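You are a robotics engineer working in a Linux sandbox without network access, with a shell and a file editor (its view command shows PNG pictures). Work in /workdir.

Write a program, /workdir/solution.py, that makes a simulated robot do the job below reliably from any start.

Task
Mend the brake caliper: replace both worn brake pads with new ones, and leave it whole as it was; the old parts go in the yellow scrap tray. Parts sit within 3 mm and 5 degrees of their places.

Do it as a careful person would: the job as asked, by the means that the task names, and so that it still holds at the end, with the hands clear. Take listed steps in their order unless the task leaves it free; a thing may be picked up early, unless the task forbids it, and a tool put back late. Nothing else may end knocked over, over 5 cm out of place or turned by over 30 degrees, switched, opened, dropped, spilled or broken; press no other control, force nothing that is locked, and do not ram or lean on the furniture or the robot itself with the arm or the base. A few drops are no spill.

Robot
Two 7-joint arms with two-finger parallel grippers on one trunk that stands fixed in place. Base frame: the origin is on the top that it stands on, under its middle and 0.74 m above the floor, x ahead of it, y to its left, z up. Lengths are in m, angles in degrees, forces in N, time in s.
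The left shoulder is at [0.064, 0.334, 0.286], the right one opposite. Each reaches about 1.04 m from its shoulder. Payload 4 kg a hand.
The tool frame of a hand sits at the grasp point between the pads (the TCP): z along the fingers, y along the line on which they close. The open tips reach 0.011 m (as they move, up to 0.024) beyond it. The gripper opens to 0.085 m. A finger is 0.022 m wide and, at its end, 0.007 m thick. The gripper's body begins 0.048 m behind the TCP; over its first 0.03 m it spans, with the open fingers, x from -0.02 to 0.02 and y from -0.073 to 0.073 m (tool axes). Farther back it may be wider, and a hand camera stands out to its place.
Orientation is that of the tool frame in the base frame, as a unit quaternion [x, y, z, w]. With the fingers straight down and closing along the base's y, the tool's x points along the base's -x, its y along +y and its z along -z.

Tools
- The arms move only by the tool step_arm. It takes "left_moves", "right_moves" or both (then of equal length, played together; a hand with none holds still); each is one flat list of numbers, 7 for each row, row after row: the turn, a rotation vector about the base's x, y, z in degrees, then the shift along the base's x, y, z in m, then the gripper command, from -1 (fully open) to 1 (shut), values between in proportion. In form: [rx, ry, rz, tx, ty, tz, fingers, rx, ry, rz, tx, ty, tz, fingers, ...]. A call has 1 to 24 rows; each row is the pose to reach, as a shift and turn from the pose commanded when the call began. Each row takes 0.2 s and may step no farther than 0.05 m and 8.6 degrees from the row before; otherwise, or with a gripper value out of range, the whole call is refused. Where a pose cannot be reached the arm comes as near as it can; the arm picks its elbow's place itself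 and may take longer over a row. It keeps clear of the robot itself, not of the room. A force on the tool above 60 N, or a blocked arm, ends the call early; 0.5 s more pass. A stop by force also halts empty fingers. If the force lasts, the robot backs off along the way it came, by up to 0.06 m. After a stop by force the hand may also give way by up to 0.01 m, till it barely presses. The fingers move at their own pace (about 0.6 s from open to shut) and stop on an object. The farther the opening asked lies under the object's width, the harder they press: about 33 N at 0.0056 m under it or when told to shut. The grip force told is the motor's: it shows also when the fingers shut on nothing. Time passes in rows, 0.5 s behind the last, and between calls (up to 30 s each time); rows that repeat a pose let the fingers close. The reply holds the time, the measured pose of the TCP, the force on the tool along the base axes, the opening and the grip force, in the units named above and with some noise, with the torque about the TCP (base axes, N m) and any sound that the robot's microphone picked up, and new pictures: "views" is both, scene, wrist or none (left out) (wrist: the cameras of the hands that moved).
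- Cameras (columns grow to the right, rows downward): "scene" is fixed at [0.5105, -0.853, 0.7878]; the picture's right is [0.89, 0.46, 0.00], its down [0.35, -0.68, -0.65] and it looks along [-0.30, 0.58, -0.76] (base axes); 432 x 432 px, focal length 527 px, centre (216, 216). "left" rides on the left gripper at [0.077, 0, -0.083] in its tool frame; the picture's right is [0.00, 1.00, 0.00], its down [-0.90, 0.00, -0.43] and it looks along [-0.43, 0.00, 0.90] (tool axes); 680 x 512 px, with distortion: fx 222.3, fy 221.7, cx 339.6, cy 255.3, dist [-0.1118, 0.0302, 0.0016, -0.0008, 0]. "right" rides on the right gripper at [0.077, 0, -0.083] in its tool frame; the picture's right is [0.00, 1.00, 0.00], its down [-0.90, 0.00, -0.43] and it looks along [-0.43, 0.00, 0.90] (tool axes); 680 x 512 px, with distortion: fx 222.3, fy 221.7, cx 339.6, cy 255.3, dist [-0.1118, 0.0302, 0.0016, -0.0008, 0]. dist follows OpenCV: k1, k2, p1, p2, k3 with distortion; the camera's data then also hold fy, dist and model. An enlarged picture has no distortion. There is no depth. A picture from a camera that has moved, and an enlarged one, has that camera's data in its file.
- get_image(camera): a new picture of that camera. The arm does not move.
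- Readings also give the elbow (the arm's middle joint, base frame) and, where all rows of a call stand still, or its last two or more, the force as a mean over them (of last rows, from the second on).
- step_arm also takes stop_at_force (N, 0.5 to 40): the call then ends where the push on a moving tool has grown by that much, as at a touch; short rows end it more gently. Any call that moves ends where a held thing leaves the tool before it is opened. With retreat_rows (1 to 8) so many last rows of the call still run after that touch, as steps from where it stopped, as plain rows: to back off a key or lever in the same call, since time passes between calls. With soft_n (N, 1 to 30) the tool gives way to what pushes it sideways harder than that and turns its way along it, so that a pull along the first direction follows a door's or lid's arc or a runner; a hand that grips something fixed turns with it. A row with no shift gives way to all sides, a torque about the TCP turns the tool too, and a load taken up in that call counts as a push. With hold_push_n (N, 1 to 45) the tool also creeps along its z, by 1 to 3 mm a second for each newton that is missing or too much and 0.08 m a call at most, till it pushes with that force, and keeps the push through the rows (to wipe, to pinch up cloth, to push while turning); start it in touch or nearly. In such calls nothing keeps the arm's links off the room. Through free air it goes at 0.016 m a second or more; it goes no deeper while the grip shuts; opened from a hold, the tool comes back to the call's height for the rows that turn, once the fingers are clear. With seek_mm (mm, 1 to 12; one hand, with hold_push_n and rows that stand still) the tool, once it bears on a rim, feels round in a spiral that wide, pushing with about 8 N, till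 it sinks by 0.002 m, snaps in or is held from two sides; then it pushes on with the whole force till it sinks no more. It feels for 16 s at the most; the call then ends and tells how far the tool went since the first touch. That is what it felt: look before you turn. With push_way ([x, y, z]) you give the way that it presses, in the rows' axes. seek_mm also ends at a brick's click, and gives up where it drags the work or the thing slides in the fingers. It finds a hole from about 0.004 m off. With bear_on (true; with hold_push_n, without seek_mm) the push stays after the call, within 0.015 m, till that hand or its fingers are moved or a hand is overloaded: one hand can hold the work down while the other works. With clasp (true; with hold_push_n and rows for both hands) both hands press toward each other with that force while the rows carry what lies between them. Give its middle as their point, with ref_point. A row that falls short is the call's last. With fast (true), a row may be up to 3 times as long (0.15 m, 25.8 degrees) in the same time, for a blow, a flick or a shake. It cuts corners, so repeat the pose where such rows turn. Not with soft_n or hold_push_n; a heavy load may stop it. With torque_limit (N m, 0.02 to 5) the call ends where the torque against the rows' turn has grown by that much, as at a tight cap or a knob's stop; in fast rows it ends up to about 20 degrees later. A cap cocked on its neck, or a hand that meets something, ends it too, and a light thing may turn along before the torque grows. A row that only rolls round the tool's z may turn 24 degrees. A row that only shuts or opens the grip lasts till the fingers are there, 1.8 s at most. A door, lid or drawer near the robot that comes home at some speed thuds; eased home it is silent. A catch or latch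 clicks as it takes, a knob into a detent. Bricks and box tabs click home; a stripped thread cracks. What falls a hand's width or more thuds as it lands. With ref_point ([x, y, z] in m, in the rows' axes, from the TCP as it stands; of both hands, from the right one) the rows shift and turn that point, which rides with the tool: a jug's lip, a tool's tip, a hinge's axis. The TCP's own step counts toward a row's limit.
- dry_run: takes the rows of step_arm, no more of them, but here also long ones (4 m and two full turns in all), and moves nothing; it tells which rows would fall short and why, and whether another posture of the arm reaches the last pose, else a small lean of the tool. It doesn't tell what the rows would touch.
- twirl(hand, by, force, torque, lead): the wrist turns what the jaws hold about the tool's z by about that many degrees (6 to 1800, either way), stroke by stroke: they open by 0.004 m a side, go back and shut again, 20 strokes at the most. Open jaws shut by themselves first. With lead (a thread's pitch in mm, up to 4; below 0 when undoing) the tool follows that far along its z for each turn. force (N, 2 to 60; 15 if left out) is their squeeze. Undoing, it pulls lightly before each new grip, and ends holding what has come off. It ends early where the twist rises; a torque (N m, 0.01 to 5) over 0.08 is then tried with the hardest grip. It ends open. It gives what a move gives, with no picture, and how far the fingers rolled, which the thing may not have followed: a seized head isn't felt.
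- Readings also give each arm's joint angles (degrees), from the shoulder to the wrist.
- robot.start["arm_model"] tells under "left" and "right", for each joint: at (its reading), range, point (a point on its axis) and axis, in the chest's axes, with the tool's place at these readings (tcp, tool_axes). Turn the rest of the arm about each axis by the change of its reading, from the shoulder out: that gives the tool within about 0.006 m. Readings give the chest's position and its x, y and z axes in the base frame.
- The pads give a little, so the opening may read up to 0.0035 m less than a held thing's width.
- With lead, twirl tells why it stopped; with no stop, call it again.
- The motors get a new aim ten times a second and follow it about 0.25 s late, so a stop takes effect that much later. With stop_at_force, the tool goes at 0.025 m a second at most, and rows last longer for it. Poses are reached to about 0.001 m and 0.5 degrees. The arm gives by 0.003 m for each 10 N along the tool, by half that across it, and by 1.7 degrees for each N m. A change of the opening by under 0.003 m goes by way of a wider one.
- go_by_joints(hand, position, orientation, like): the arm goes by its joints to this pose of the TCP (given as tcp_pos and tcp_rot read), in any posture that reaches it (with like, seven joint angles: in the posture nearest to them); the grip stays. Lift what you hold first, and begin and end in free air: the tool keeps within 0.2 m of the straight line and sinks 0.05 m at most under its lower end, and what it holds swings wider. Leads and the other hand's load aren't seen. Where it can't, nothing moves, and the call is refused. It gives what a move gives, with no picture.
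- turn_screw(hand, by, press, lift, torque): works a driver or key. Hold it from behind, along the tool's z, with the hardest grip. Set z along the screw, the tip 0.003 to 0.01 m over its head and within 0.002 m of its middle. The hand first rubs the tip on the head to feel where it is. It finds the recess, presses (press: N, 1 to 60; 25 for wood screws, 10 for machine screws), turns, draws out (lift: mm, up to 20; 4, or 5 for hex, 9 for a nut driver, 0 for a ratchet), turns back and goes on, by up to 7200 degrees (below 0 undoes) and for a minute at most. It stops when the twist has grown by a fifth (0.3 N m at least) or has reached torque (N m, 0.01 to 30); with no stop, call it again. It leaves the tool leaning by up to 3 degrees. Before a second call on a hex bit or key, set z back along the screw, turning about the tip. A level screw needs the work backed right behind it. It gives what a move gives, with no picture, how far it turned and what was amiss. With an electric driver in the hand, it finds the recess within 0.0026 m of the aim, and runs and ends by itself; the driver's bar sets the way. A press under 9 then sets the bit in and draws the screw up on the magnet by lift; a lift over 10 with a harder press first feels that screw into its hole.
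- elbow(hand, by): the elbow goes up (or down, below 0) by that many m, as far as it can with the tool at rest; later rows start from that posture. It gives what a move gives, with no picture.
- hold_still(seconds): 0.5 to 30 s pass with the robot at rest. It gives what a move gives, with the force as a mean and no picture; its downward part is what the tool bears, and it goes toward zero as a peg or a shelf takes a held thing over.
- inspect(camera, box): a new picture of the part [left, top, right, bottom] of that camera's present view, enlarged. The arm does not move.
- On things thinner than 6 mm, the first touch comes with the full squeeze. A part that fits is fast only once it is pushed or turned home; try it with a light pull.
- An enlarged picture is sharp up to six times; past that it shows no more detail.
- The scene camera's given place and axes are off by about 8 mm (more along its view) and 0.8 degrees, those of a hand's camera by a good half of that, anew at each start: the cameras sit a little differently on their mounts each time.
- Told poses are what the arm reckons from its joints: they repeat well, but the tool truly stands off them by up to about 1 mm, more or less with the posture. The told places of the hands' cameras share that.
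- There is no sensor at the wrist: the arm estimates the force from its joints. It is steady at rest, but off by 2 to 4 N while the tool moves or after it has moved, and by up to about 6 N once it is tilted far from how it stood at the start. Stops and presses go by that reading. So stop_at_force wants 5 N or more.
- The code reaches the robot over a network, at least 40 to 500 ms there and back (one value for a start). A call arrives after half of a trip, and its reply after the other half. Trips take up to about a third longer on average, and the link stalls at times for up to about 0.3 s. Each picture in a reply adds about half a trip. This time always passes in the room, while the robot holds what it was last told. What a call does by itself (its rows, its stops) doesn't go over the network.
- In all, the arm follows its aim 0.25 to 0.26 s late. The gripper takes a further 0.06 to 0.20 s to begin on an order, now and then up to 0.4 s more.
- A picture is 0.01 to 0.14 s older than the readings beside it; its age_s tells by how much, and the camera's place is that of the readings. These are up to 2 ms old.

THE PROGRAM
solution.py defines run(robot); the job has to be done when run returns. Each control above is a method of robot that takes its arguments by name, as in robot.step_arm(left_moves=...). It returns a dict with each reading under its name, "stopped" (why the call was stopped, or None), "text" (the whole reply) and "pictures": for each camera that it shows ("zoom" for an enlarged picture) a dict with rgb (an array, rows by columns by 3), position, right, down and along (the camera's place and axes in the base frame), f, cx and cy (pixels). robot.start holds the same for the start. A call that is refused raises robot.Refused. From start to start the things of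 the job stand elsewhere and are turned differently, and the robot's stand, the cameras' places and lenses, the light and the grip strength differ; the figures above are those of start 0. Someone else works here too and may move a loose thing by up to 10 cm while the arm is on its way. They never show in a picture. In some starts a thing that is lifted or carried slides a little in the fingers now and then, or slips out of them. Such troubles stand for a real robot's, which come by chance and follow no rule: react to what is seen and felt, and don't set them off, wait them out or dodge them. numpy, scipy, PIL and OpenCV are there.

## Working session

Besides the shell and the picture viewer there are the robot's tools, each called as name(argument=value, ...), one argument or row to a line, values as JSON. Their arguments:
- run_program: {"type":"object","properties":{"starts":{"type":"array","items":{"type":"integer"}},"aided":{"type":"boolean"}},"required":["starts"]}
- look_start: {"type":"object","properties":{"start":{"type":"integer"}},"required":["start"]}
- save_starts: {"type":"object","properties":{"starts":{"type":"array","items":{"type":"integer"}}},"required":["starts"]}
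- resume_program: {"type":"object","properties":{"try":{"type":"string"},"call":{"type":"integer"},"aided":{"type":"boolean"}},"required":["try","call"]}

Start 0 reads:
time_s: 0.0
left_tcp_pos: [0.4577, -0.0403, 0.3856]
left_tcp_rot: [0.001, 1.0, -0.001, 0.001]
left_wrist_force: [0.0, 0.0, 0.0]
left_ft_torque: [0.0, 0.0, 0.0]
left_finger_gap: 0.085
left_finger_force: 0.0
left_joint angles: [44.0, 33.8, 2.9, 45.3, -1.7, 100.8, 138.2]
left_elbow: [0.232, 0.1711, 0.6351]
right_tcp_pos: [0.3764, -0.5018, 0.3096]
right_tcp_rot: [0.0, 1.0, 0.0, 0.0]
right_wrist_force: [0.0, 0.0, 0.0]
right_ft_torque: [0.0, 0.0, 0.0]
right_finger_gap: 0.085
right_finger_force: 0.0
right_joint angles: [-0.4, 8.0, 32.8, 98.5, -4.4, 74.8, -145.9]
right_elbow: [0.122, -0.3369, 0.7022]
chest position: [-0.0, -0.0001, 0.2859]
chest axes: [[1.0, 0.0, 0.0], [0.0, 1.0, 0.0], [0.0, 0.0, 1.0]]
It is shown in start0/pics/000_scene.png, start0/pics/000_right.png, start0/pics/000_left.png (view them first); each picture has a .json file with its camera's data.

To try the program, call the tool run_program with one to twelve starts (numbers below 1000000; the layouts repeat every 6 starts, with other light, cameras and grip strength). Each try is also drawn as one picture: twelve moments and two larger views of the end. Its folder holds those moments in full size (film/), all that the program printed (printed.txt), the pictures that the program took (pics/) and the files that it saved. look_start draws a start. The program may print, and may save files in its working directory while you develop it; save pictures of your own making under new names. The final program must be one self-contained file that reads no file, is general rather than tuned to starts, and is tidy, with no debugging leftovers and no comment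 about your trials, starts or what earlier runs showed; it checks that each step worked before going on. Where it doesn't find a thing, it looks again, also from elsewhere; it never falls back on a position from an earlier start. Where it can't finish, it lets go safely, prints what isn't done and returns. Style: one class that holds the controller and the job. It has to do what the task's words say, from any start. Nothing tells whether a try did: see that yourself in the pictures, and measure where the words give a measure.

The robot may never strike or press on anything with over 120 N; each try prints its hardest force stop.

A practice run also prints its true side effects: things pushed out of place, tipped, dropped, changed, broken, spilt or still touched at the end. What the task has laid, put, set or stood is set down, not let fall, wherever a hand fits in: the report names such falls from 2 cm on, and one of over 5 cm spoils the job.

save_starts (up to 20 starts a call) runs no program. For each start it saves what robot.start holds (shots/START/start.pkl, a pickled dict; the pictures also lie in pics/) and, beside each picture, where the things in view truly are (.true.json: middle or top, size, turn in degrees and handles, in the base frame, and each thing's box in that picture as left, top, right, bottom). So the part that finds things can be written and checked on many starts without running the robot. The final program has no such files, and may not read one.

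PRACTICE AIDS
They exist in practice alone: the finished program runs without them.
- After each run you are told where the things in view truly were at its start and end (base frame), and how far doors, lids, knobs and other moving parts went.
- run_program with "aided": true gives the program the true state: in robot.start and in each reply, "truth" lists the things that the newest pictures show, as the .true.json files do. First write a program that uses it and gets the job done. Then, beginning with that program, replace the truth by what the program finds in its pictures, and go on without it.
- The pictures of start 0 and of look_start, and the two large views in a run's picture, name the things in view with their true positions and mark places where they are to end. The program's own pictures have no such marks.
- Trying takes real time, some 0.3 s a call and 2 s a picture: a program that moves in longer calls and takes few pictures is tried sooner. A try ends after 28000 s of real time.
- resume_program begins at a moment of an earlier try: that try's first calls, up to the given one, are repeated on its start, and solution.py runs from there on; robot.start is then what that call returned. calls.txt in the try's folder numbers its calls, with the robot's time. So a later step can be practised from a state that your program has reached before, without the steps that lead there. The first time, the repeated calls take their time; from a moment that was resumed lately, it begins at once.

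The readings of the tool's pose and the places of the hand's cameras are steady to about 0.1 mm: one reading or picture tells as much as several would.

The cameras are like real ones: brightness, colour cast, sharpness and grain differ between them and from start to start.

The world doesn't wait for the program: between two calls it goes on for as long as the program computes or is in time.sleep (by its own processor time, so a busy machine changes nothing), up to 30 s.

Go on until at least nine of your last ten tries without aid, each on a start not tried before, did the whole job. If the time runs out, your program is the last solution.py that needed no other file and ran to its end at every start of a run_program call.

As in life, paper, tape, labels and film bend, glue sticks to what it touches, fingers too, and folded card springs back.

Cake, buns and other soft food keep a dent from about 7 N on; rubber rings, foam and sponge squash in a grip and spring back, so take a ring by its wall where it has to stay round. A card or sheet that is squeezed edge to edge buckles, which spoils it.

```bash
cd /workdir; ls -laR . | head -50; for f in start0/pics/*.json; do echo $f; cat $f; echo; done; nproc; free -g; python3 -c "import cv2, numpy, scipy; print(cv2.__version__, numpy.__version__, scipy.__version__)"
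```

```text
.:
total 16
drwxr-xr-x  4 agent agent 4096 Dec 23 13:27 .
drwxr-xr-x 22 root  root  4096 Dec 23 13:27 ..
drwxr-xr-x  2 agent agent 4096 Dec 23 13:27 pics
drwxr-xr-x  3 agent agent 4096 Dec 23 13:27 start0

./pics:
total 8
drwxr-xr-x 2 agent agent 4096 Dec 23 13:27 .
drwxr-xr-x 4 agent agent 4096 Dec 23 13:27 ..

./start0:
total 12
drwxr-xr-x 3 agent agent 4096 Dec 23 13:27 .
drwxr-xr-x 4 agent agent 4096 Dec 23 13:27 ..
drwxr-xr-x 2 agent agent 4096 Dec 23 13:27 pics

./start0/pics:
total 1232
drwxr-xr-x 2 agent agent   4096 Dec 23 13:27 .
drwxr-xr-x 3 agent agent   4096 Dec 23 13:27 ..
-rw-r--r-- 1 agent agent    276 Jan  1  1970 000_left.json
-rw-r--r-- 1 agent agent 525558 Jan  1  1970 000_left.png
-rw-r--r-- 1 agent agent    273 Jan  1  1970 000_right.json
-rw-r--r-- 1 agent agent 389676 Jan  1  1970 000_right.png
-rw-r--r-- 1 agent agent    197 Jan  1  1970 000_scene.json
-rw-r--r-- 1 agent agent 317634 Jan  1  1970 000_scene.png
start0/pics/000_left.json
{"position": [0.3821, -0.0395, 0.4686], "right": [0.0004, 1.0, -0.0009], "down": [0.9022, 0.0001, 0.4312], "along": [0.4312, -0.0009, -0.9022], "f": 222.3, "cx": 339.6, "cy": 255.3, "fy": 221.7, "dist": [-0.1118, 0.0302, 0.0016, -0.0008, 0], "model": "radial", "age_s": 0.034}
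start0/pics/000_right.json
{"position": [0.2993, -0.5019, 0.3923], "right": [-0.0007, 1.0, -0.0], "down": [0.9026, 0.0007, 0.4305], "along": [0.4305, 0.0003, -0.9026], "f": 222.3, "cx": 339.6, "cy": 255.3, "fy": 221.7, "dist": [-0.1118, 0.0302, 0.0016, -0.0008, 0], "model": "radial", "age_s": 0.024}
start0/pics/000_scene.json
{"position": [0.5105, -0.853, 0.7878], "right": [0.8903, 0.4555, 0.0], "down": [0.3459, -0.6762, -0.6504], "along": [-0.2962, 0.5791, -0.7596], "f": 527.2, "cx": 216.0, "cy": 216.0, "age_s": 0.084}
2
               total        used        free      shared  buff/cache   available
Mem:               3           0           3           0           0           3
Swap:              0           0           0
4.12.0 2.3.5 1.16.1
```

View /workdir/start0/pics/000_scene.png

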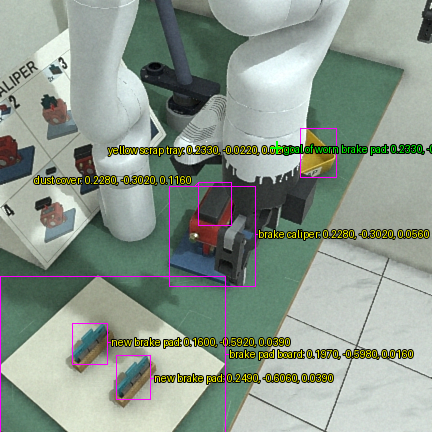

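View /workdir/start0/pics/000_right.png

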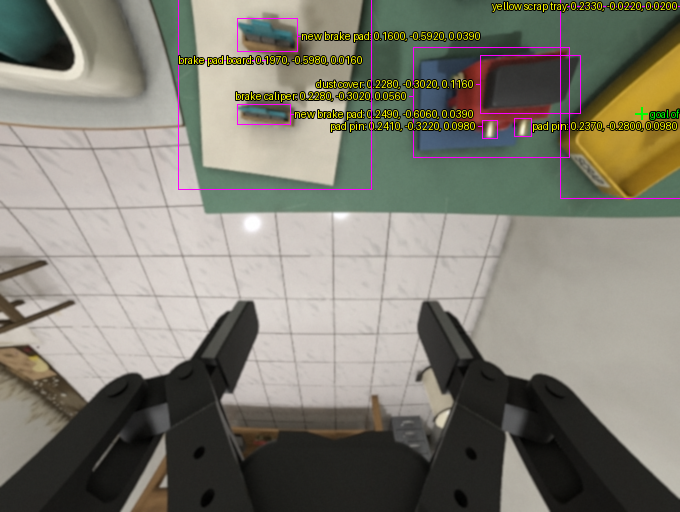

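View /workdir/start0/pics/000_left.png

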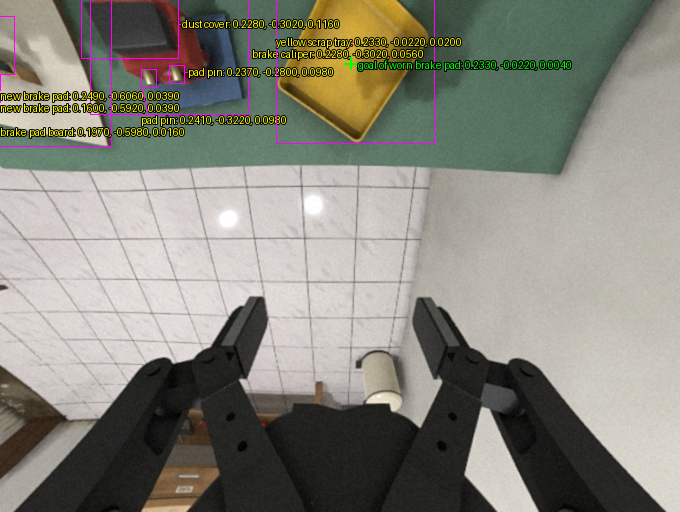

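save_starts(
  starts=[0,1,2,3,4,5,6,7,8,9,10,11,12,13,14,15,16,17],
)

```text
shots/0: start.pkl, pics/000_scene.true.json, pics/000_right.true.json, pics/000_left.true.json
shots/1: start.pkl, pics/000_scene.true.json, pics/000_right.true.json, pics/000_left.true.json
shots/2: start.pkl, pics/000_scene.true.json, pics/000_right.true.json, pics/000_left.true.json
shots/3: start.pkl, pics/000_scene.true.json, pics/000_right.true.json, pics/000_left.true.json
shots/4: start.pkl, pics/000_scene.true.json, pics/000_right.true.json, pics/000_left.true.json
shots/5: start.pkl, pics/000_scene.true.json, pics/000_right.true.json, pics/000_left.true.json
shots/6: start.pkl, pics/000_scene.true.json, pics/000_right.true.json, pics/000_left.true.json
shots/7: start.pkl, pics/000_scene.true.json, pics/000_right.true.json, pics/000_left.true.json
shots/8: start.pkl, pics/000_scene.true.json, pics/000_right.true.json, pics/000_left.true.json
shots/9: start.pkl, pics/000_scene.true.json, pics/000_right.true.json, pics/000_left.true.json
shots/10: start.pkl, pics/000_scene.true.json, pics/000_right.true.json, pics/000_left.true.json
shots/11: start.pkl, pics/000_scene.true.json, pics/000_right.true.json, pics/000_left.true.json
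shots/12: start.pkl, pics/000_scene.true.json, pics/000_right.true.json, pics/000_left.true.json
shots/13: start.pkl, pics/000_scene.true.json, pics/000_right.true.json, pics/000_left.true.json
shots/14: start.pkl, pics/000_scene.true.json, pics/000_right.true.json, pics/000_left.true.json
shots/15: start.pkl, pics/000_scene.true.json, pics/000_right.true.json, pics/000_left.true.json
shots/16: start.pkl, pics/000_scene.true.json, pics/000_right.true.json, pics/000_left.true.json
shots/17: start.pkl, pics/000_scene.true.json, pics/000_right.true.json, pics/000_left.true.json
```

look_start(
  start=1,
)

```text
time_s: 0.0
left_tcp_pos: [0.4142, 0.4707, 0.3791]
left_tcp_rot: [0.0, 1.0, 0.0, 0.0]
left_wrist_force: [0.0, 0.0, 0.0]
left_ft_torque: [0.0, 0.0, 0.0]
left_finger_gap: 0.0853
left_finger_force: 0.0
left_joint angles: [9.1, 9.8, 38.2, 84.1, -6.1, 88.1, -151.1]
left_elbow: [0.1362, 0.3251, 0.7]
right_tcp_pos: [0.3753, 0.028, 0.3205]
right_tcp_rot: [0.0, 1.0, 0.0, 0.0]
right_wrist_force: [0.0, 0.0, 0.0]
right_ft_torque: [0.0, 0.0, 0.0]
right_finger_gap: 0.0853
right_finger_force: 0.0
right_joint angles: [49.4, 23.1, 1.4, 74.7, -0.6, 82.2, 132.0]
right_elbow: [0.1721, -0.2079, 0.6729]
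chest position: [-0.0, -0.0, 0.2858]
chest axes: [[1.0, 0.0, 0.0], [0.0, 1.0, 0.0], [0.0, 0.0, 1.0]]
pictures: runs/002_start1/pics/000_scene.png, runs/002_start1/pics/000_right.png, runs/002_start1/pics/000_left.png
```

```bash
cd /workdir; ls -R shots/0; cat shots/0/pics/000_right.true.json; echo; cat shots/0/pics/000_scene.true.json; python3 -c "
import pickle
d=pickle.load(open('shots/0/start.pkl','rb'))
for k,v in d.items():
    if k=='pictures':
        for c,p in v.items(): print(c,{a:(b if a!='rgb' else b.shape) for a,b in p.items()})
    else: print(k,repr(v))
"
```

```text
shots/0:
pics
start.pkl

shots/0/pics:
000_left.json
000_left.png
000_left.true.json
000_right.json
000_right.png
000_right.true.json
000_scene.json
000_scene.png
000_scene.true.json
{"time_s": 0.0, "things": [{"name": "brake caliper", "centre": [0.228, -0.302, 0.056], "size": [0.16, 0.12, 0.112], "yaw": 95.0, "tilt": 0, "foot_top_z": [0.0, 0.112], "box": [413, 47, 569, 157]}, {"name": "new brake pad", "centre": [0.249, -0.606, 0.039], "size": [0.065, 0.009, 0.06], "yaw": 80.0, "tilt": 1, "foot_top_z": [0.009, 0.069], "box": [237, 104, 290, 124]}, {"name": "new brake pad", "centre": [0.16, -0.592, 0.039], "size": [0.065, 0.009, 0.06], "yaw": 80.0, "tilt": 1, "foot_top_z": [0.009, 0.069], "box": [237, 18, 297, 51]}, {"name": "pad pin", "centre": [0.241, -0.322, 0.098], "size": [0.012, 0.012, 0.072], "yaw": 95.0, "tilt": 90, "foot_top_z": [0.091, 0.104], "box": [482, 120, 497, 138]}, {"name": "pad pin", "centre": [0.237, -0.28, 0.098], "size": [0.012, 0.012, 0.072], "yaw": 95.0, "tilt": 90, "foot_top_z": [0.091, 0.104], "box": [514, 118, 531, 136]}, {"name": "dust cover", "centre": [0.228, -0.302, 0.116], "size": [0.079, 0.036, 0.02], "yaw": 95.0, "tilt": 0, "foot_top_z": [0.106, 0.126], "box":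 [480, 55, 580, 113]}, {"name": "yellow scrap tray", "top": [0.233, -0.022, 0.004], "size": [0.154, 0.184], "yaw": 57.0}, {"name": "brake pad board", "centre": [0.197, -0.598, 0.016], "size": [0.22, 0.28, 0.031], "yaw": 80.0, "tilt": 0, "foot_top_z": [0.0, 0.031], "box": [178, -75, 371, 189]}, {"name": "yellow scrap tray", "centre": [0.233, -0.022, 0.02], "size": [0.17, 0.2, 0.04], "yaw": 57.0, "tilt": 0, "foot_top_z": [0.0, 0.04], "box": [560, -215, 1049, 198]}]}
{"time_s": 0.0, "things": [{"name": "brake caliper", "centre": [0.228, -0.302, 0.056], "size": [0.16, 0.12, 0.112], "yaw": 95.0, "tilt": 0, "foot_top_z": [0.0, 0.112], "box": [169, 186, 255, 286]}, {"name": "new brake pad", "centre": [0.249, -0.606, 0.039], "size": [0.065, 0.009, 0.06], "yaw": 80.0, "tilt": 1, "foot_top_z": [0.009, 0.069], "box": [116, 355, 150, 399]}, {"name": "new brake pad", "centre": [0.16, -0.592, 0.039], "size": [0.065, 0.009, 0.06], "yaw": 80.0, "tilt": 1, "foot_top_z": [0.009, 0.069], "box": [72, 323, 107, 364]}, {"name": "pad pin", "centre": [0.241, -0.322, 0.098], "size": [0.012, 0.012, 0.072], "yaw": 95.0, "tilt": 90, "foot_top_z": [0.091, 0.104]}, {"name": "pad pin", "centre": [0.237, -0.28, 0.098], "size": [0.012, 0.012, 0.072], "yaw": 95.0, "tilt": 90, "foot_top_z": [0.091, 0.104]}, {"name": "dust cover", "centre": [0.228, -0.302, 0.116], "size": [0.079, 0.036, 0.02], "yaw": 95.0, "tilt": 0, "foot_top_z": [0.106, 0.126], "box": [198, 182, 231, 225]}, {"name": "yellow scrap tray", "top": [0.233, -0.022, 0.004], "size": [0.154, 0.184], "yaw": 57.0}, {"name": "brake pad board", "centre": [0.197, -0.598, 0.016], "size": [0.22, 0.28, 0.031], "yaw": 80.0, "tilt": 0, "foot_top_z": [0.0, 0.031], "box": [0, 276, 225, 432]}, {"name": "yellow scrap tray", "centre": [0.233, -0.022, 0.02], "size":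 [0.17, 0.2, 0.04], "yaw": 57.0, "tilt": 0, "foot_top_z": [0.0, 0.04], "box": [300, 128, 336, 177]}]}stopped None
text 'time_s: 0.0\nleft_tcp_pos: [0.4577, -0.0403, 0.3856]\nleft_tcp_rot: [0.001, 1.0, -0.001, 0.001]\nleft_wrist_force: [0.0, 0.0, 0.0]\nleft_ft_torque: [0.0, 0.0, 0.0]\nleft_finger_gap: 0.085\nleft_finger_force: 0.0\nleft_joint angles: [44.0, 33.8, 2.9, 45.3, -1.7, 100.8, 138.2]\nleft_elbow: [0.232, 0.1711, 0.6351]\nright_tcp_pos: [0.3764, -0.5018, 0.3096]\nright_tcp_rot: [0.0, 1.0, 0.0, 0.0]\nright_wrist_force: [0.0, 0.0, 0.0]\nright_ft_torque: [0.0, 0.0, 0.0]\nright_finger_gap: 0.085\nright_finger_force: 0.0\nright_joint angles: [-0.4, 8.0, 32.8, 98.5, -4.4, 74.8, -145.9]\nright_elbow: [0.122, -0.3369, 0.7022]\nchest position: [-0.0, -0.0001, 0.2859]\nchest axes: [[1.0, 0.0, 0.0], [0.0, 1.0, 0.0], [0.0, 0.0, 1.0]]'
time_s 0.0
left_tcp_pos [0.4577, -0.0403, 0.3856]
left_tcp_rot [0.001, 1.0, -0.001, 0.001]
left_wrist_force [0.0, 0.0, 0.0]
left_ft_torque [0.0, 0.0, 0.0]
left_finger_gap 0.085
left_finger_force 0.0
left_joint angles [44.0, 33.8, 2.9, 45.3, -1.7, 100.8, 138.2]
left_elbow [0.232, 0.1711, 0.6351]
right_tcp_pos [0.3764, -0.5018, 0.3096]
right_tcp_rot [0.0, 1.0, 0.0, 0.0]
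right_wrist_force [0.0, 0.0, 0.0]
right_ft_torque [0.0, 0.0, 0.0]
right_finger_gap 0.085
right_finger_force 0.0
right_joint angles [-0.4, 8.0, 32.8, 98.5, -4.4, 74.8, -145.9]
right_elbow [0.122, -0.3369, 0.7022]
chest position [-0.0, -0.0001, 0.2859]
chest axes [[1.0, 0.0, 0.0], [0.0, 1.0, 0.0], [0.0, 0.0, 1.0]]
scene {'position': array([ 0.5105, -0.853 ,  0.7878]), 'right': array([0.8903, 0.4555, 0.    ]), 'down': array([ 0.3459, -0.6762, -0.6504]), 'along': array([-0.2962,  0.5791, -0.7596]), 'f': 527.2, 'cx': 216.0, 'cy': 216.0, 'age_s': 0.084, 'rgb': (432, 432, 3)}
right {'position': array([ 0.2993, -0.5019,  0.3923]), 'right': array([-7.e-04,  1.e+00, -0.e+00]), 'down': array([9.026e-01, 7.000e-04, 4.305e-01]), 'along': array([ 4.305e-01,  3.000e-04, -9.026e-01]), 'f': 222.3, 'cx': 339.6, 'cy': 255.3, 'fy': 221.7, 'dist': array([-0.1118,  0.0302,  0.0016, -0.0008,  0.    ]), 'model': 'radial', 'age_s': 0.024, 'rgb': (512, 680, 3)}
left {'position': array([ 0.3821, -0.0395,  0.4686]), 'right': array([ 4.e-04,  1.e+00, -9.e-04]), 'down': array([9.022e-01, 1.000e-04, 4.312e-01]), 'along': array([ 4.312e-01, -9.000e-04, -9.022e-01]), 'f': 222.3, 'cx': 339.6, 'cy': 255.3, 'fy': 221.7, 'dist': array([-0.1118,  0.0302,  0.0016, -0.0008,  0.    ]), 'model': 'radial', 'age_s': 0.034, 'rgb': (512, 680, 3)}
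arm_model {'left': {'at': [43.98, 33.77, 2.88, 45.31, -1.66, 100.85, 138.16], 'range': [[-175.0, 175.0], [-126.0, 126.0], [-175.0, 175.0], [2.0, 145.0], [-175.0, 175.0], [-117.0, 117.0], [-175.0, 175.0]], 'point': [[0.06, 0.33, -0.1283], [0.0637, 0.3339, 0.0], [0.1523, 0.2573, 0.1749], [0.2322, 0.1713, 0.3496], [0.3804, 0.0299, 0.389], [0.4577, -0.0397, 0.4091], [0.4577, -0.0401, 0.2417]], 'axis': [[0.0, 0.0, -1.0], [0.6944, 0.7196, 0.0], [0.4, -0.386, 0.8313], [0.6634, 0.7477, 0.028], [0.7309, -0.6556, 0.1899], [0.6678, 0.7444, -0.0005], [0.0009, -0.0015, -1.0]], 'slides': [False, False, False, False, False, False, False], 'tcp': [0.4578, -0.0403, 0.0996], 'tool_axes': [[-1.0, 0.001, -0.0009], [0.001, 1.0, -0.0015], [0.0009, -0.0015, -1.0]]}, 'right': {'at': [-0.39, 7.97, 32.84, 98.5, -4.44, 74.83, -145.86], 'range': [[-175.0, 175.0], [-126.0, 126.0], [-175.0, 175.0], [2.0, 145.0], [-175.0, 175.0], [-117.0, 117.0], [-175.0, 175.0]], 'point': [[0.06, -0.33, -0.1283], [0.06, -0.3354, 0.0], [0.0891, -0.3419, 0.2084], [0.1217, -0.3368, 0.4163], [0.2916, -0.4444, 0.3613], [0.3763, -0.5017, 0.3335], [0.3764, -0.5016, 0.1661]], 'axis': [[0.0, 0.0, 1.0], [0.0069, 1.0, 0.0], [-0.1386, 0.0009, -0.9904], [0.5428, 0.8365, -0.0752], [-0.7987, 0.5419, 0.2616], [0.5613, 0.8276, -0.0004], [0.0001, 0.0004, 1.0]], 'slides': [False, False, False, False, False, False, False], 'tcp': [0.3764, -0.5017, 0.024], 'tool_axes': [[-1.0, 0.0001, 0.0001], [0.0001, 1.0, -0.0004], [-0.0001, -0.0004, -1.0]]}}
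```

```bash
cd /workdir; mkdir -p tmp; python3 -c "
import pickle,numpy as np
from PIL import Image
rows=[]
for s in range(6):
    d=pickle.load(open(f'shots/{s}/start.pkl','rb'))
    p=d['pictures']
    sc=np.zeros((512,512,3),np.uint8); im=np.array(Image.fromarray(p['scene']['rgb']).resize((512,512))); 
    print(s,[p[c]['rgb'].shape for c in p], d['left_tcp_pos'], d['right_tcp_pos'], p['scene']['position'])
    rows.append(np.hstack([im,p['right']['rgb'],p['left']['rgb']]))
Image.fromarray(np.vstack(rows[:3])).save('tmp/a.png')
Image.fromarray(np.vstack(rows[3:])).save('tmp/b.png')
"
```

```text
0 [(432, 432, 3), (512, 680, 3), (512, 680, 3)] [0.4577, -0.0403, 0.3856] [0.3764, -0.5018, 0.3096] [ 0.5105 -0.853   0.7878]
1 [(432, 432, 3), (512, 680, 3), (512, 680, 3)] [0.4142, 0.4707, 0.3791] [0.3753, 0.028, 0.3205] [-0.1002 -0.2846  0.8011]
2 [(432, 432, 3), (512, 680, 3), (512, 680, 3)] [0.3729, 0.5467, 0.3394] [0.3763, 0.0165, 0.3702] [-0.1385  1.2477  1.4261]
3 [(432, 432, 3), (512, 680, 3), (512, 680, 3)] [0.3833, 0.4965, 0.341] [0.3766, 0.0086, 0.2871] [0.7344 0.4528 0.8436]
4 [(432, 432, 3), (512, 680, 3), (512, 680, 3)] [0.4597, -0.008, 0.3661] [0.4164, -0.6262, 0.3015] [ 1.5658 -1.4531  1.3083]
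5 [(432, 432, 3), (512, 680, 3), (512, 680, 3)] [0.42, 0.465, 0.3202] [0.3755, 0.0225, 0.3758] [ 5.000e-04 -2.218e-01  8.717e-01]
```

View /workdir/tmp/a.png

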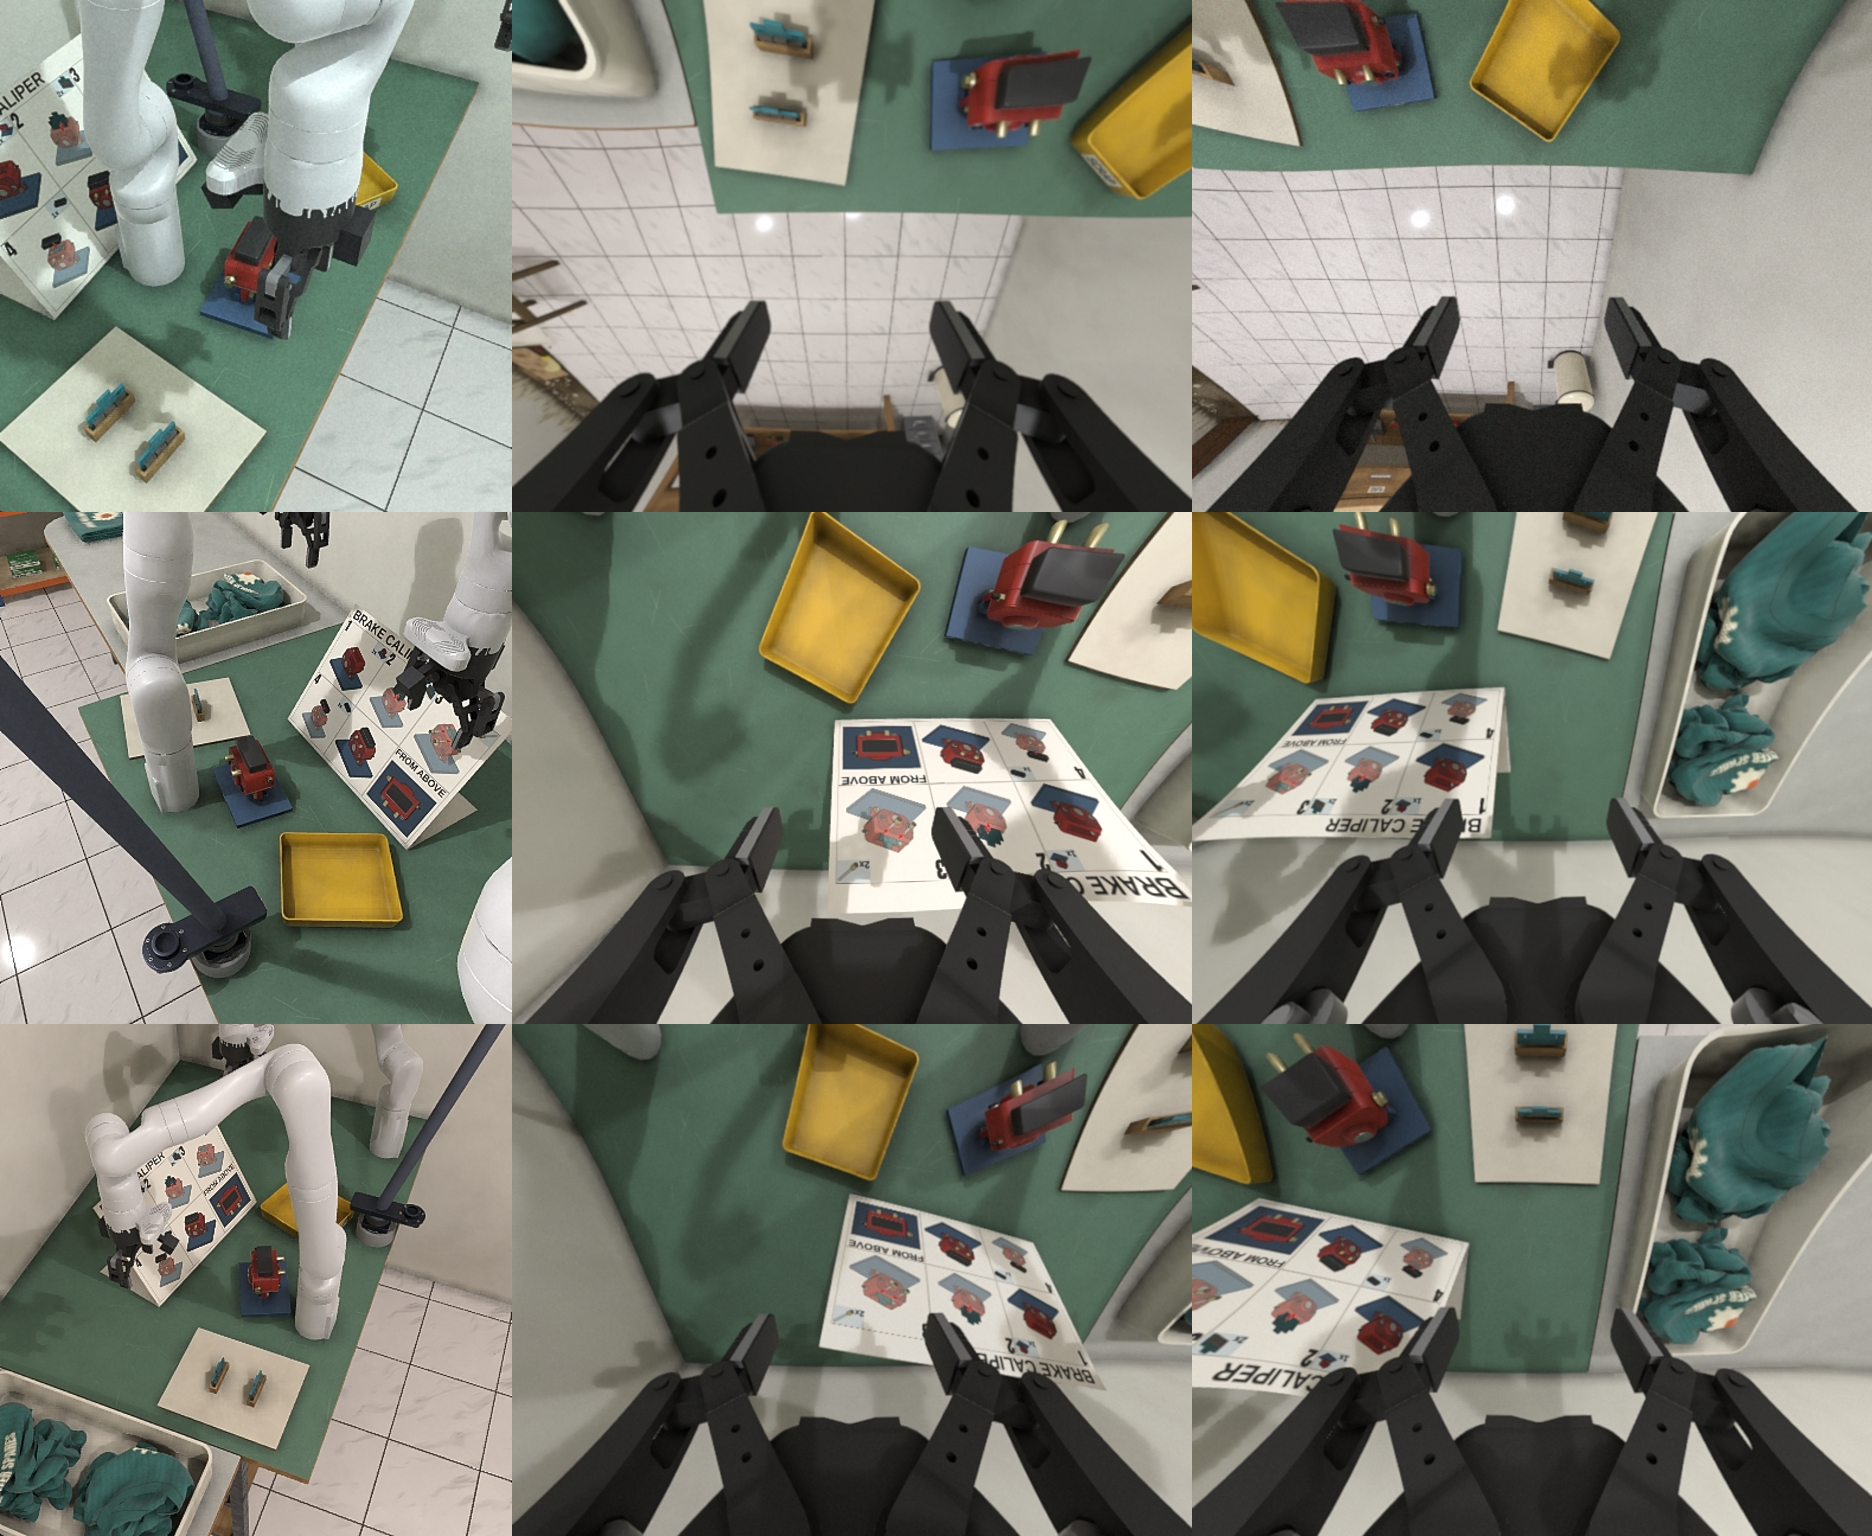

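View /workdir/tmp/b.png

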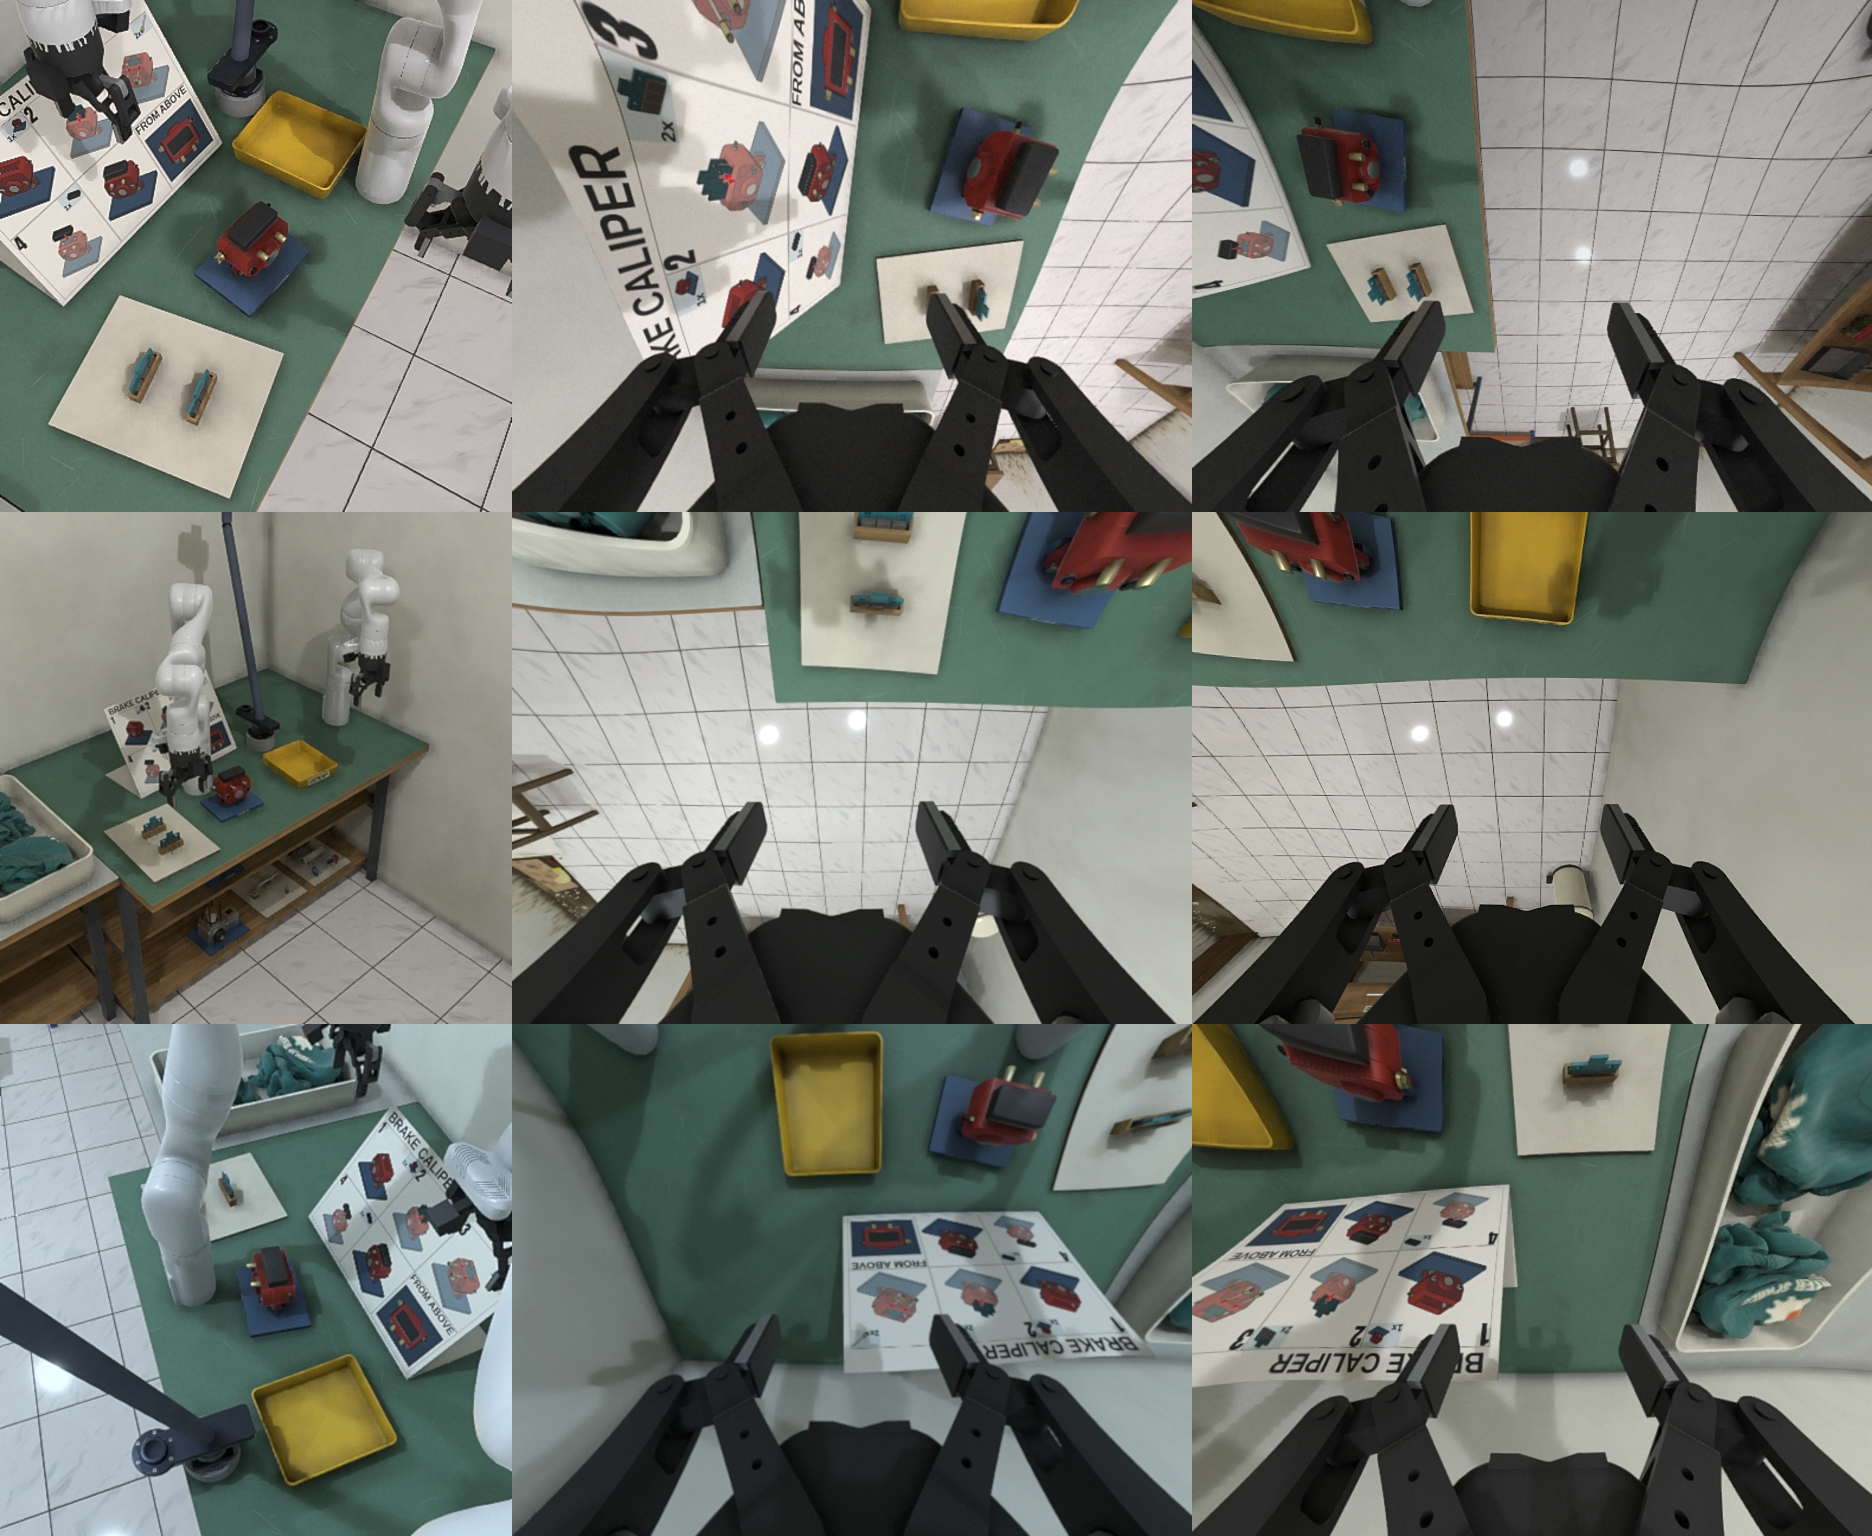

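```bash
cd /workdir; python3 -c "
import json,pickle
for s in range(18):
    seen={}
    for c in ['scene','left','right']:
        for t in json.load(open(f'shots/{s}/pics/000_{c}.true.json'))['things']:
            t.pop('box',None)
            seen[json.dumps(t)]=t
    d=pickle.load(open(f'shots/{s}/start.pkl','rb'))
    print('start',s,d['left_tcp_pos'],d['right_tcp_pos'],d['chest position'],d['pictures']['scene']['position'],d['pictures']['scene']['f'],d['pictures']['left']['f'])
    for t in sorted(seen.values(),key=lambda t:t['name']): print('   ',t['name'],t.get('centre',t.get('top')),t['size'],t['yaw'])
"
```

```text
start 0 [0.4577, -0.0403, 0.3856] [0.3764, -0.5018, 0.3096] [-0.0, -0.0001, 0.2859] [ 0.5105 -0.853   0.7878] 527.2 222.3
    brake caliper [0.228, -0.302, 0.056] [0.16, 0.12, 0.112] 95.0
    brake pad board [0.197, -0.598, 0.016] [0.22, 0.28, 0.031] 80.0
    dust cover [0.228, -0.302, 0.116] [0.079, 0.036, 0.02] 95.0
    new brake pad [0.249, -0.606, 0.039] [0.065, 0.009, 0.06] 80.0
    new brake pad [0.16, -0.592, 0.039] [0.065, 0.009, 0.06] 80.0
    pad pin [0.241, -0.322, 0.098] [0.012, 0.012, 0.072] 95.0
    pad pin [0.237, -0.28, 0.098] [0.012, 0.012, 0.072] 95.0
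    yellow scrap tray [0.233, -0.022, 0.004] [0.154, 0.184] 57.0
    yellow scrap tray [0.233, -0.022, 0.02] [0.17, 0.2, 0.04] 57.0
start 1 [0.4142, 0.4707, 0.3791] [0.3753, 0.028, 0.3205] [-0.0, -0.0, 0.2858] [-0.1002 -0.2846  0.8011] 398.6 222.3
    brake caliper [0.201, 0.264, 0.056] [0.16, 0.12, 0.112] -98.0
    brake caliper leaflet [0.483, 0.207, 0.133] [0.42, 0.193, 0.265] -89.0
    dust cover [0.201, 0.264, 0.116] [0.079, 0.036, 0.02] -98.0
    new brake pad [0.114, 0.557, 0.039] [0.065, 0.009, 0.06] -103.0
    new brake pad [0.201, 0.537, 0.039] [0.065, 0.009, 0.06] -103.0
    pad pin [0.193, 0.286, 0.098] [0.012, 0.012, 0.072] -98.0
    pad pin [0.187, 0.245, 0.098] [0.012, 0.012, 0.072] -98.0
    yellow scrap tray [0.232, 0.002, 0.004] [0.154, 0.184] -119.0
    yellow scrap tray [0.232, 0.002, 0.02] [0.17, 0.2, 0.04] -119.0
start 2 [0.3729, 0.5467, 0.3394] [0.3763, 0.0165, 0.3702] [-0.0001, -0.0001, 0.2858] [-0.1385  1.2477  1.4261] 593.5 222.3
    brake caliper [0.207, 0.28, 0.056] [0.16, 0.12, 0.112] -66.0
    brake caliper leaflet [0.472, 0.195, 0.133] [0.42, 0.193, 0.265] -103.0
    brake pad board [0.173, 0.556, 0.016] [0.22, 0.28, 0.031] -90.0
    dust cover [0.207, 0.28, 0.116] [0.079, 0.036, 0.02] -66.0
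    new brake pad [0.12, 0.556, 0.039] [0.065, 0.009, 0.06] -90.0
    new brake pad [0.21, 0.555, 0.039] [0.065, 0.009, 0.06] -90.0
    pad pin [0.188, 0.295, 0.098] [0.012, 0.012, 0.072] -66.0
    pad pin [0.205, 0.257, 0.098] [0.012, 0.012, 0.072] -66.0
    yellow scrap tray [0.185, 0.01, 0.004] [0.154, 0.184] -110.0
    yellow scrap tray [0.185, 0.01, 0.02] [0.17, 0.2, 0.04] -110.0
start 3 [0.3833, 0.4965, 0.341] [0.3766, 0.0086, 0.2871] [-0.0, 0.0001, 0.2858] [0.7344 0.4528 0.8436] 487.2 222.3
    brake caliper [0.32, 0.211, 0.056] [0.16, 0.12, 0.112] 169.0
    brake caliper leaflet [0.319, -0.088, 0.133] [0.42, 0.193, 0.265] 174.0
    brake pad board [0.567, 0.209, 0.016] [0.22, 0.28, 0.031] -171.0
    dust cover [0.32, 0.211, 0.116] [0.079, 0.036, 0.02] 169.0
    new brake pad [0.559, 0.261, 0.039] [0.065, 0.009, 0.06] -171.0
    new brake pad [0.572, 0.172, 0.039] [0.065, 0.009, 0.06] -171.0
    pad pin [0.344, 0.218, 0.098] [0.012, 0.012, 0.072] 169.0
    pad pin [0.302, 0.226, 0.098] [0.012, 0.012, 0.072] 169.0
    yellow scrap tray [0.064, 0.166, 0.004] [0.154, 0.184] 178.0
    yellow scrap tray [0.064, 0.166, 0.02] [0.17, 0.2, 0.04] 178.0
start 4 [0.4597, -0.008, 0.3661] [0.4164, -0.6262, 0.3015] [-0.0001, 0.0002, 0.286] [ 1.5658 -1.4531  1.3083] 593.5 222.3
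    brake caliper [0.208, -0.311, 0.056] [0.16, 0.12, 0.112] 83.0
    brake pad board [0.207, -0.581, 0.016] [0.22, 0.28, 0.031] 87.0
    dust cover [0.208, -0.311, 0.116] [0.079, 0.036, 0.02] 83.0
    new brake pad [0.26, -0.584, 0.039] [0.065, 0.009, 0.06] 87.0
    new brake pad [0.17, -0.579, 0.039] [0.065, 0.009, 0.06] 87.0
    pad pin [0.216, -0.333, 0.098] [0.012, 0.012, 0.072] 83.0
    pad pin [0.221, -0.292, 0.098] [0.012, 0.012, 0.072] 83.0
    yellow scrap tray [0.206, -0.013, 0.004] [0.154, 0.184] 84.0
    yellow scrap tray [0.206, -0.013, 0.02] [0.17, 0.2, 0.04] 84.0
start 5 [0.42, 0.465, 0.3202] [0.3755, 0.0225, 0.3758] [-0.0002, -0.0002, 0.286] [ 5.000e-04 -2.218e-01  8.717e-01] 422.4 222.3
    brake caliper [0.204, 0.25, 0.056] [0.16, 0.12, 0.112] -98.0
    brake caliper leaflet [0.462, 0.219, 0.133] [0.42, 0.193, 0.265] -87.0
    brake pad board [0.164, 0.539, 0.016] [0.22, 0.28, 0.031] -86.0
    dust cover [0.204, 0.25, 0.116] [0.079, 0.036, 0.02] -98.0
    new brake pad [0.111, 0.536, 0.039] [0.065, 0.009, 0.06] -86.0
    new brake pad [0.201, 0.542, 0.039] [0.065, 0.009, 0.06] -86.0
    pad pin [0.196, 0.273, 0.098] [0.012, 0.012, 0.072] -98.0
    pad pin [0.19, 0.231, 0.098] [0.012, 0.012, 0.072] -98.0
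    yellow scrap tray [0.195, -0.015, 0.004] [0.154, 0.184] -88.0
    yellow scrap tray [0.195, -0.015, 0.02] [0.17, 0.2, 0.04] -88.0
start 6 [0.5427, -0.0235, 0.3086] [0.3858, -0.4942, 0.3668] [0.0001, -0.0, 0.2858] [ 0.6759 -0.9061  0.6198] 525.6 222.3
    brake caliper [0.228, -0.302, 0.056] [0.16, 0.12, 0.112] 95.0
    brake pad board [0.197, -0.598, 0.016] [0.22, 0.28, 0.031] 80.0
    dust cover [0.228, -0.302, 0.116] [0.079, 0.036, 0.02] 95.0
    new brake pad [0.249, -0.606, 0.039] [0.065, 0.009, 0.06] 80.0
    new brake pad [0.16, -0.592, 0.039] [0.065, 0.009, 0.06] 80.0
    pad pin [0.241, -0.322, 0.098] [0.012, 0.012, 0.072] 95.0
    pad pin [0.237, -0.28, 0.098] [0.012, 0.012, 0.072] 95.0
    yellow scrap tray [0.233, -0.022, 0.004] [0.154, 0.184] 57.0
    yellow scrap tray [0.233, -0.022, 0.02] [0.17, 0.2, 0.04] 57.0
start 7 [0.4117, 0.6295, 0.3446] [0.3762, 0.0019, 0.3448] [-0.0, 0.0, 0.2857] [-0.2269  1.0254  1.1028] 593.5 222.3
    brake caliper [0.201, 0.264, 0.056] [0.16, 0.12, 0.112] -98.0
    brake caliper leaflet [0.483, 0.207, 0.133] [0.42, 0.193, 0.265] -89.0
    brake pad board [0.165, 0.545, 0.016] [0.22, 0.28, 0.031] -103.0
    dust cover [0.201, 0.264, 0.116] [0.079, 0.036, 0.02] -98.0
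    new brake pad [0.114, 0.557, 0.039] [0.065, 0.009, 0.06] -103.0
    new brake pad [0.201, 0.537, 0.039] [0.065, 0.009, 0.06] -103.0
    pad pin [0.193, 0.286, 0.098] [0.012, 0.012, 0.072] -98.0
    pad pin [0.187, 0.245, 0.098] [0.012, 0.012, 0.072] -98.0Traceback (most recent call last):
  File "<string>", line 11, in <module>
    for t in sorted(seen.values(),key=lambda t:t['name']): print('   ',t['name'],t.get('centre',t.get('top')),t['size'],t['yaw'])
                                                                                                              ~^^^^^^^^
KeyError: 'size'
```

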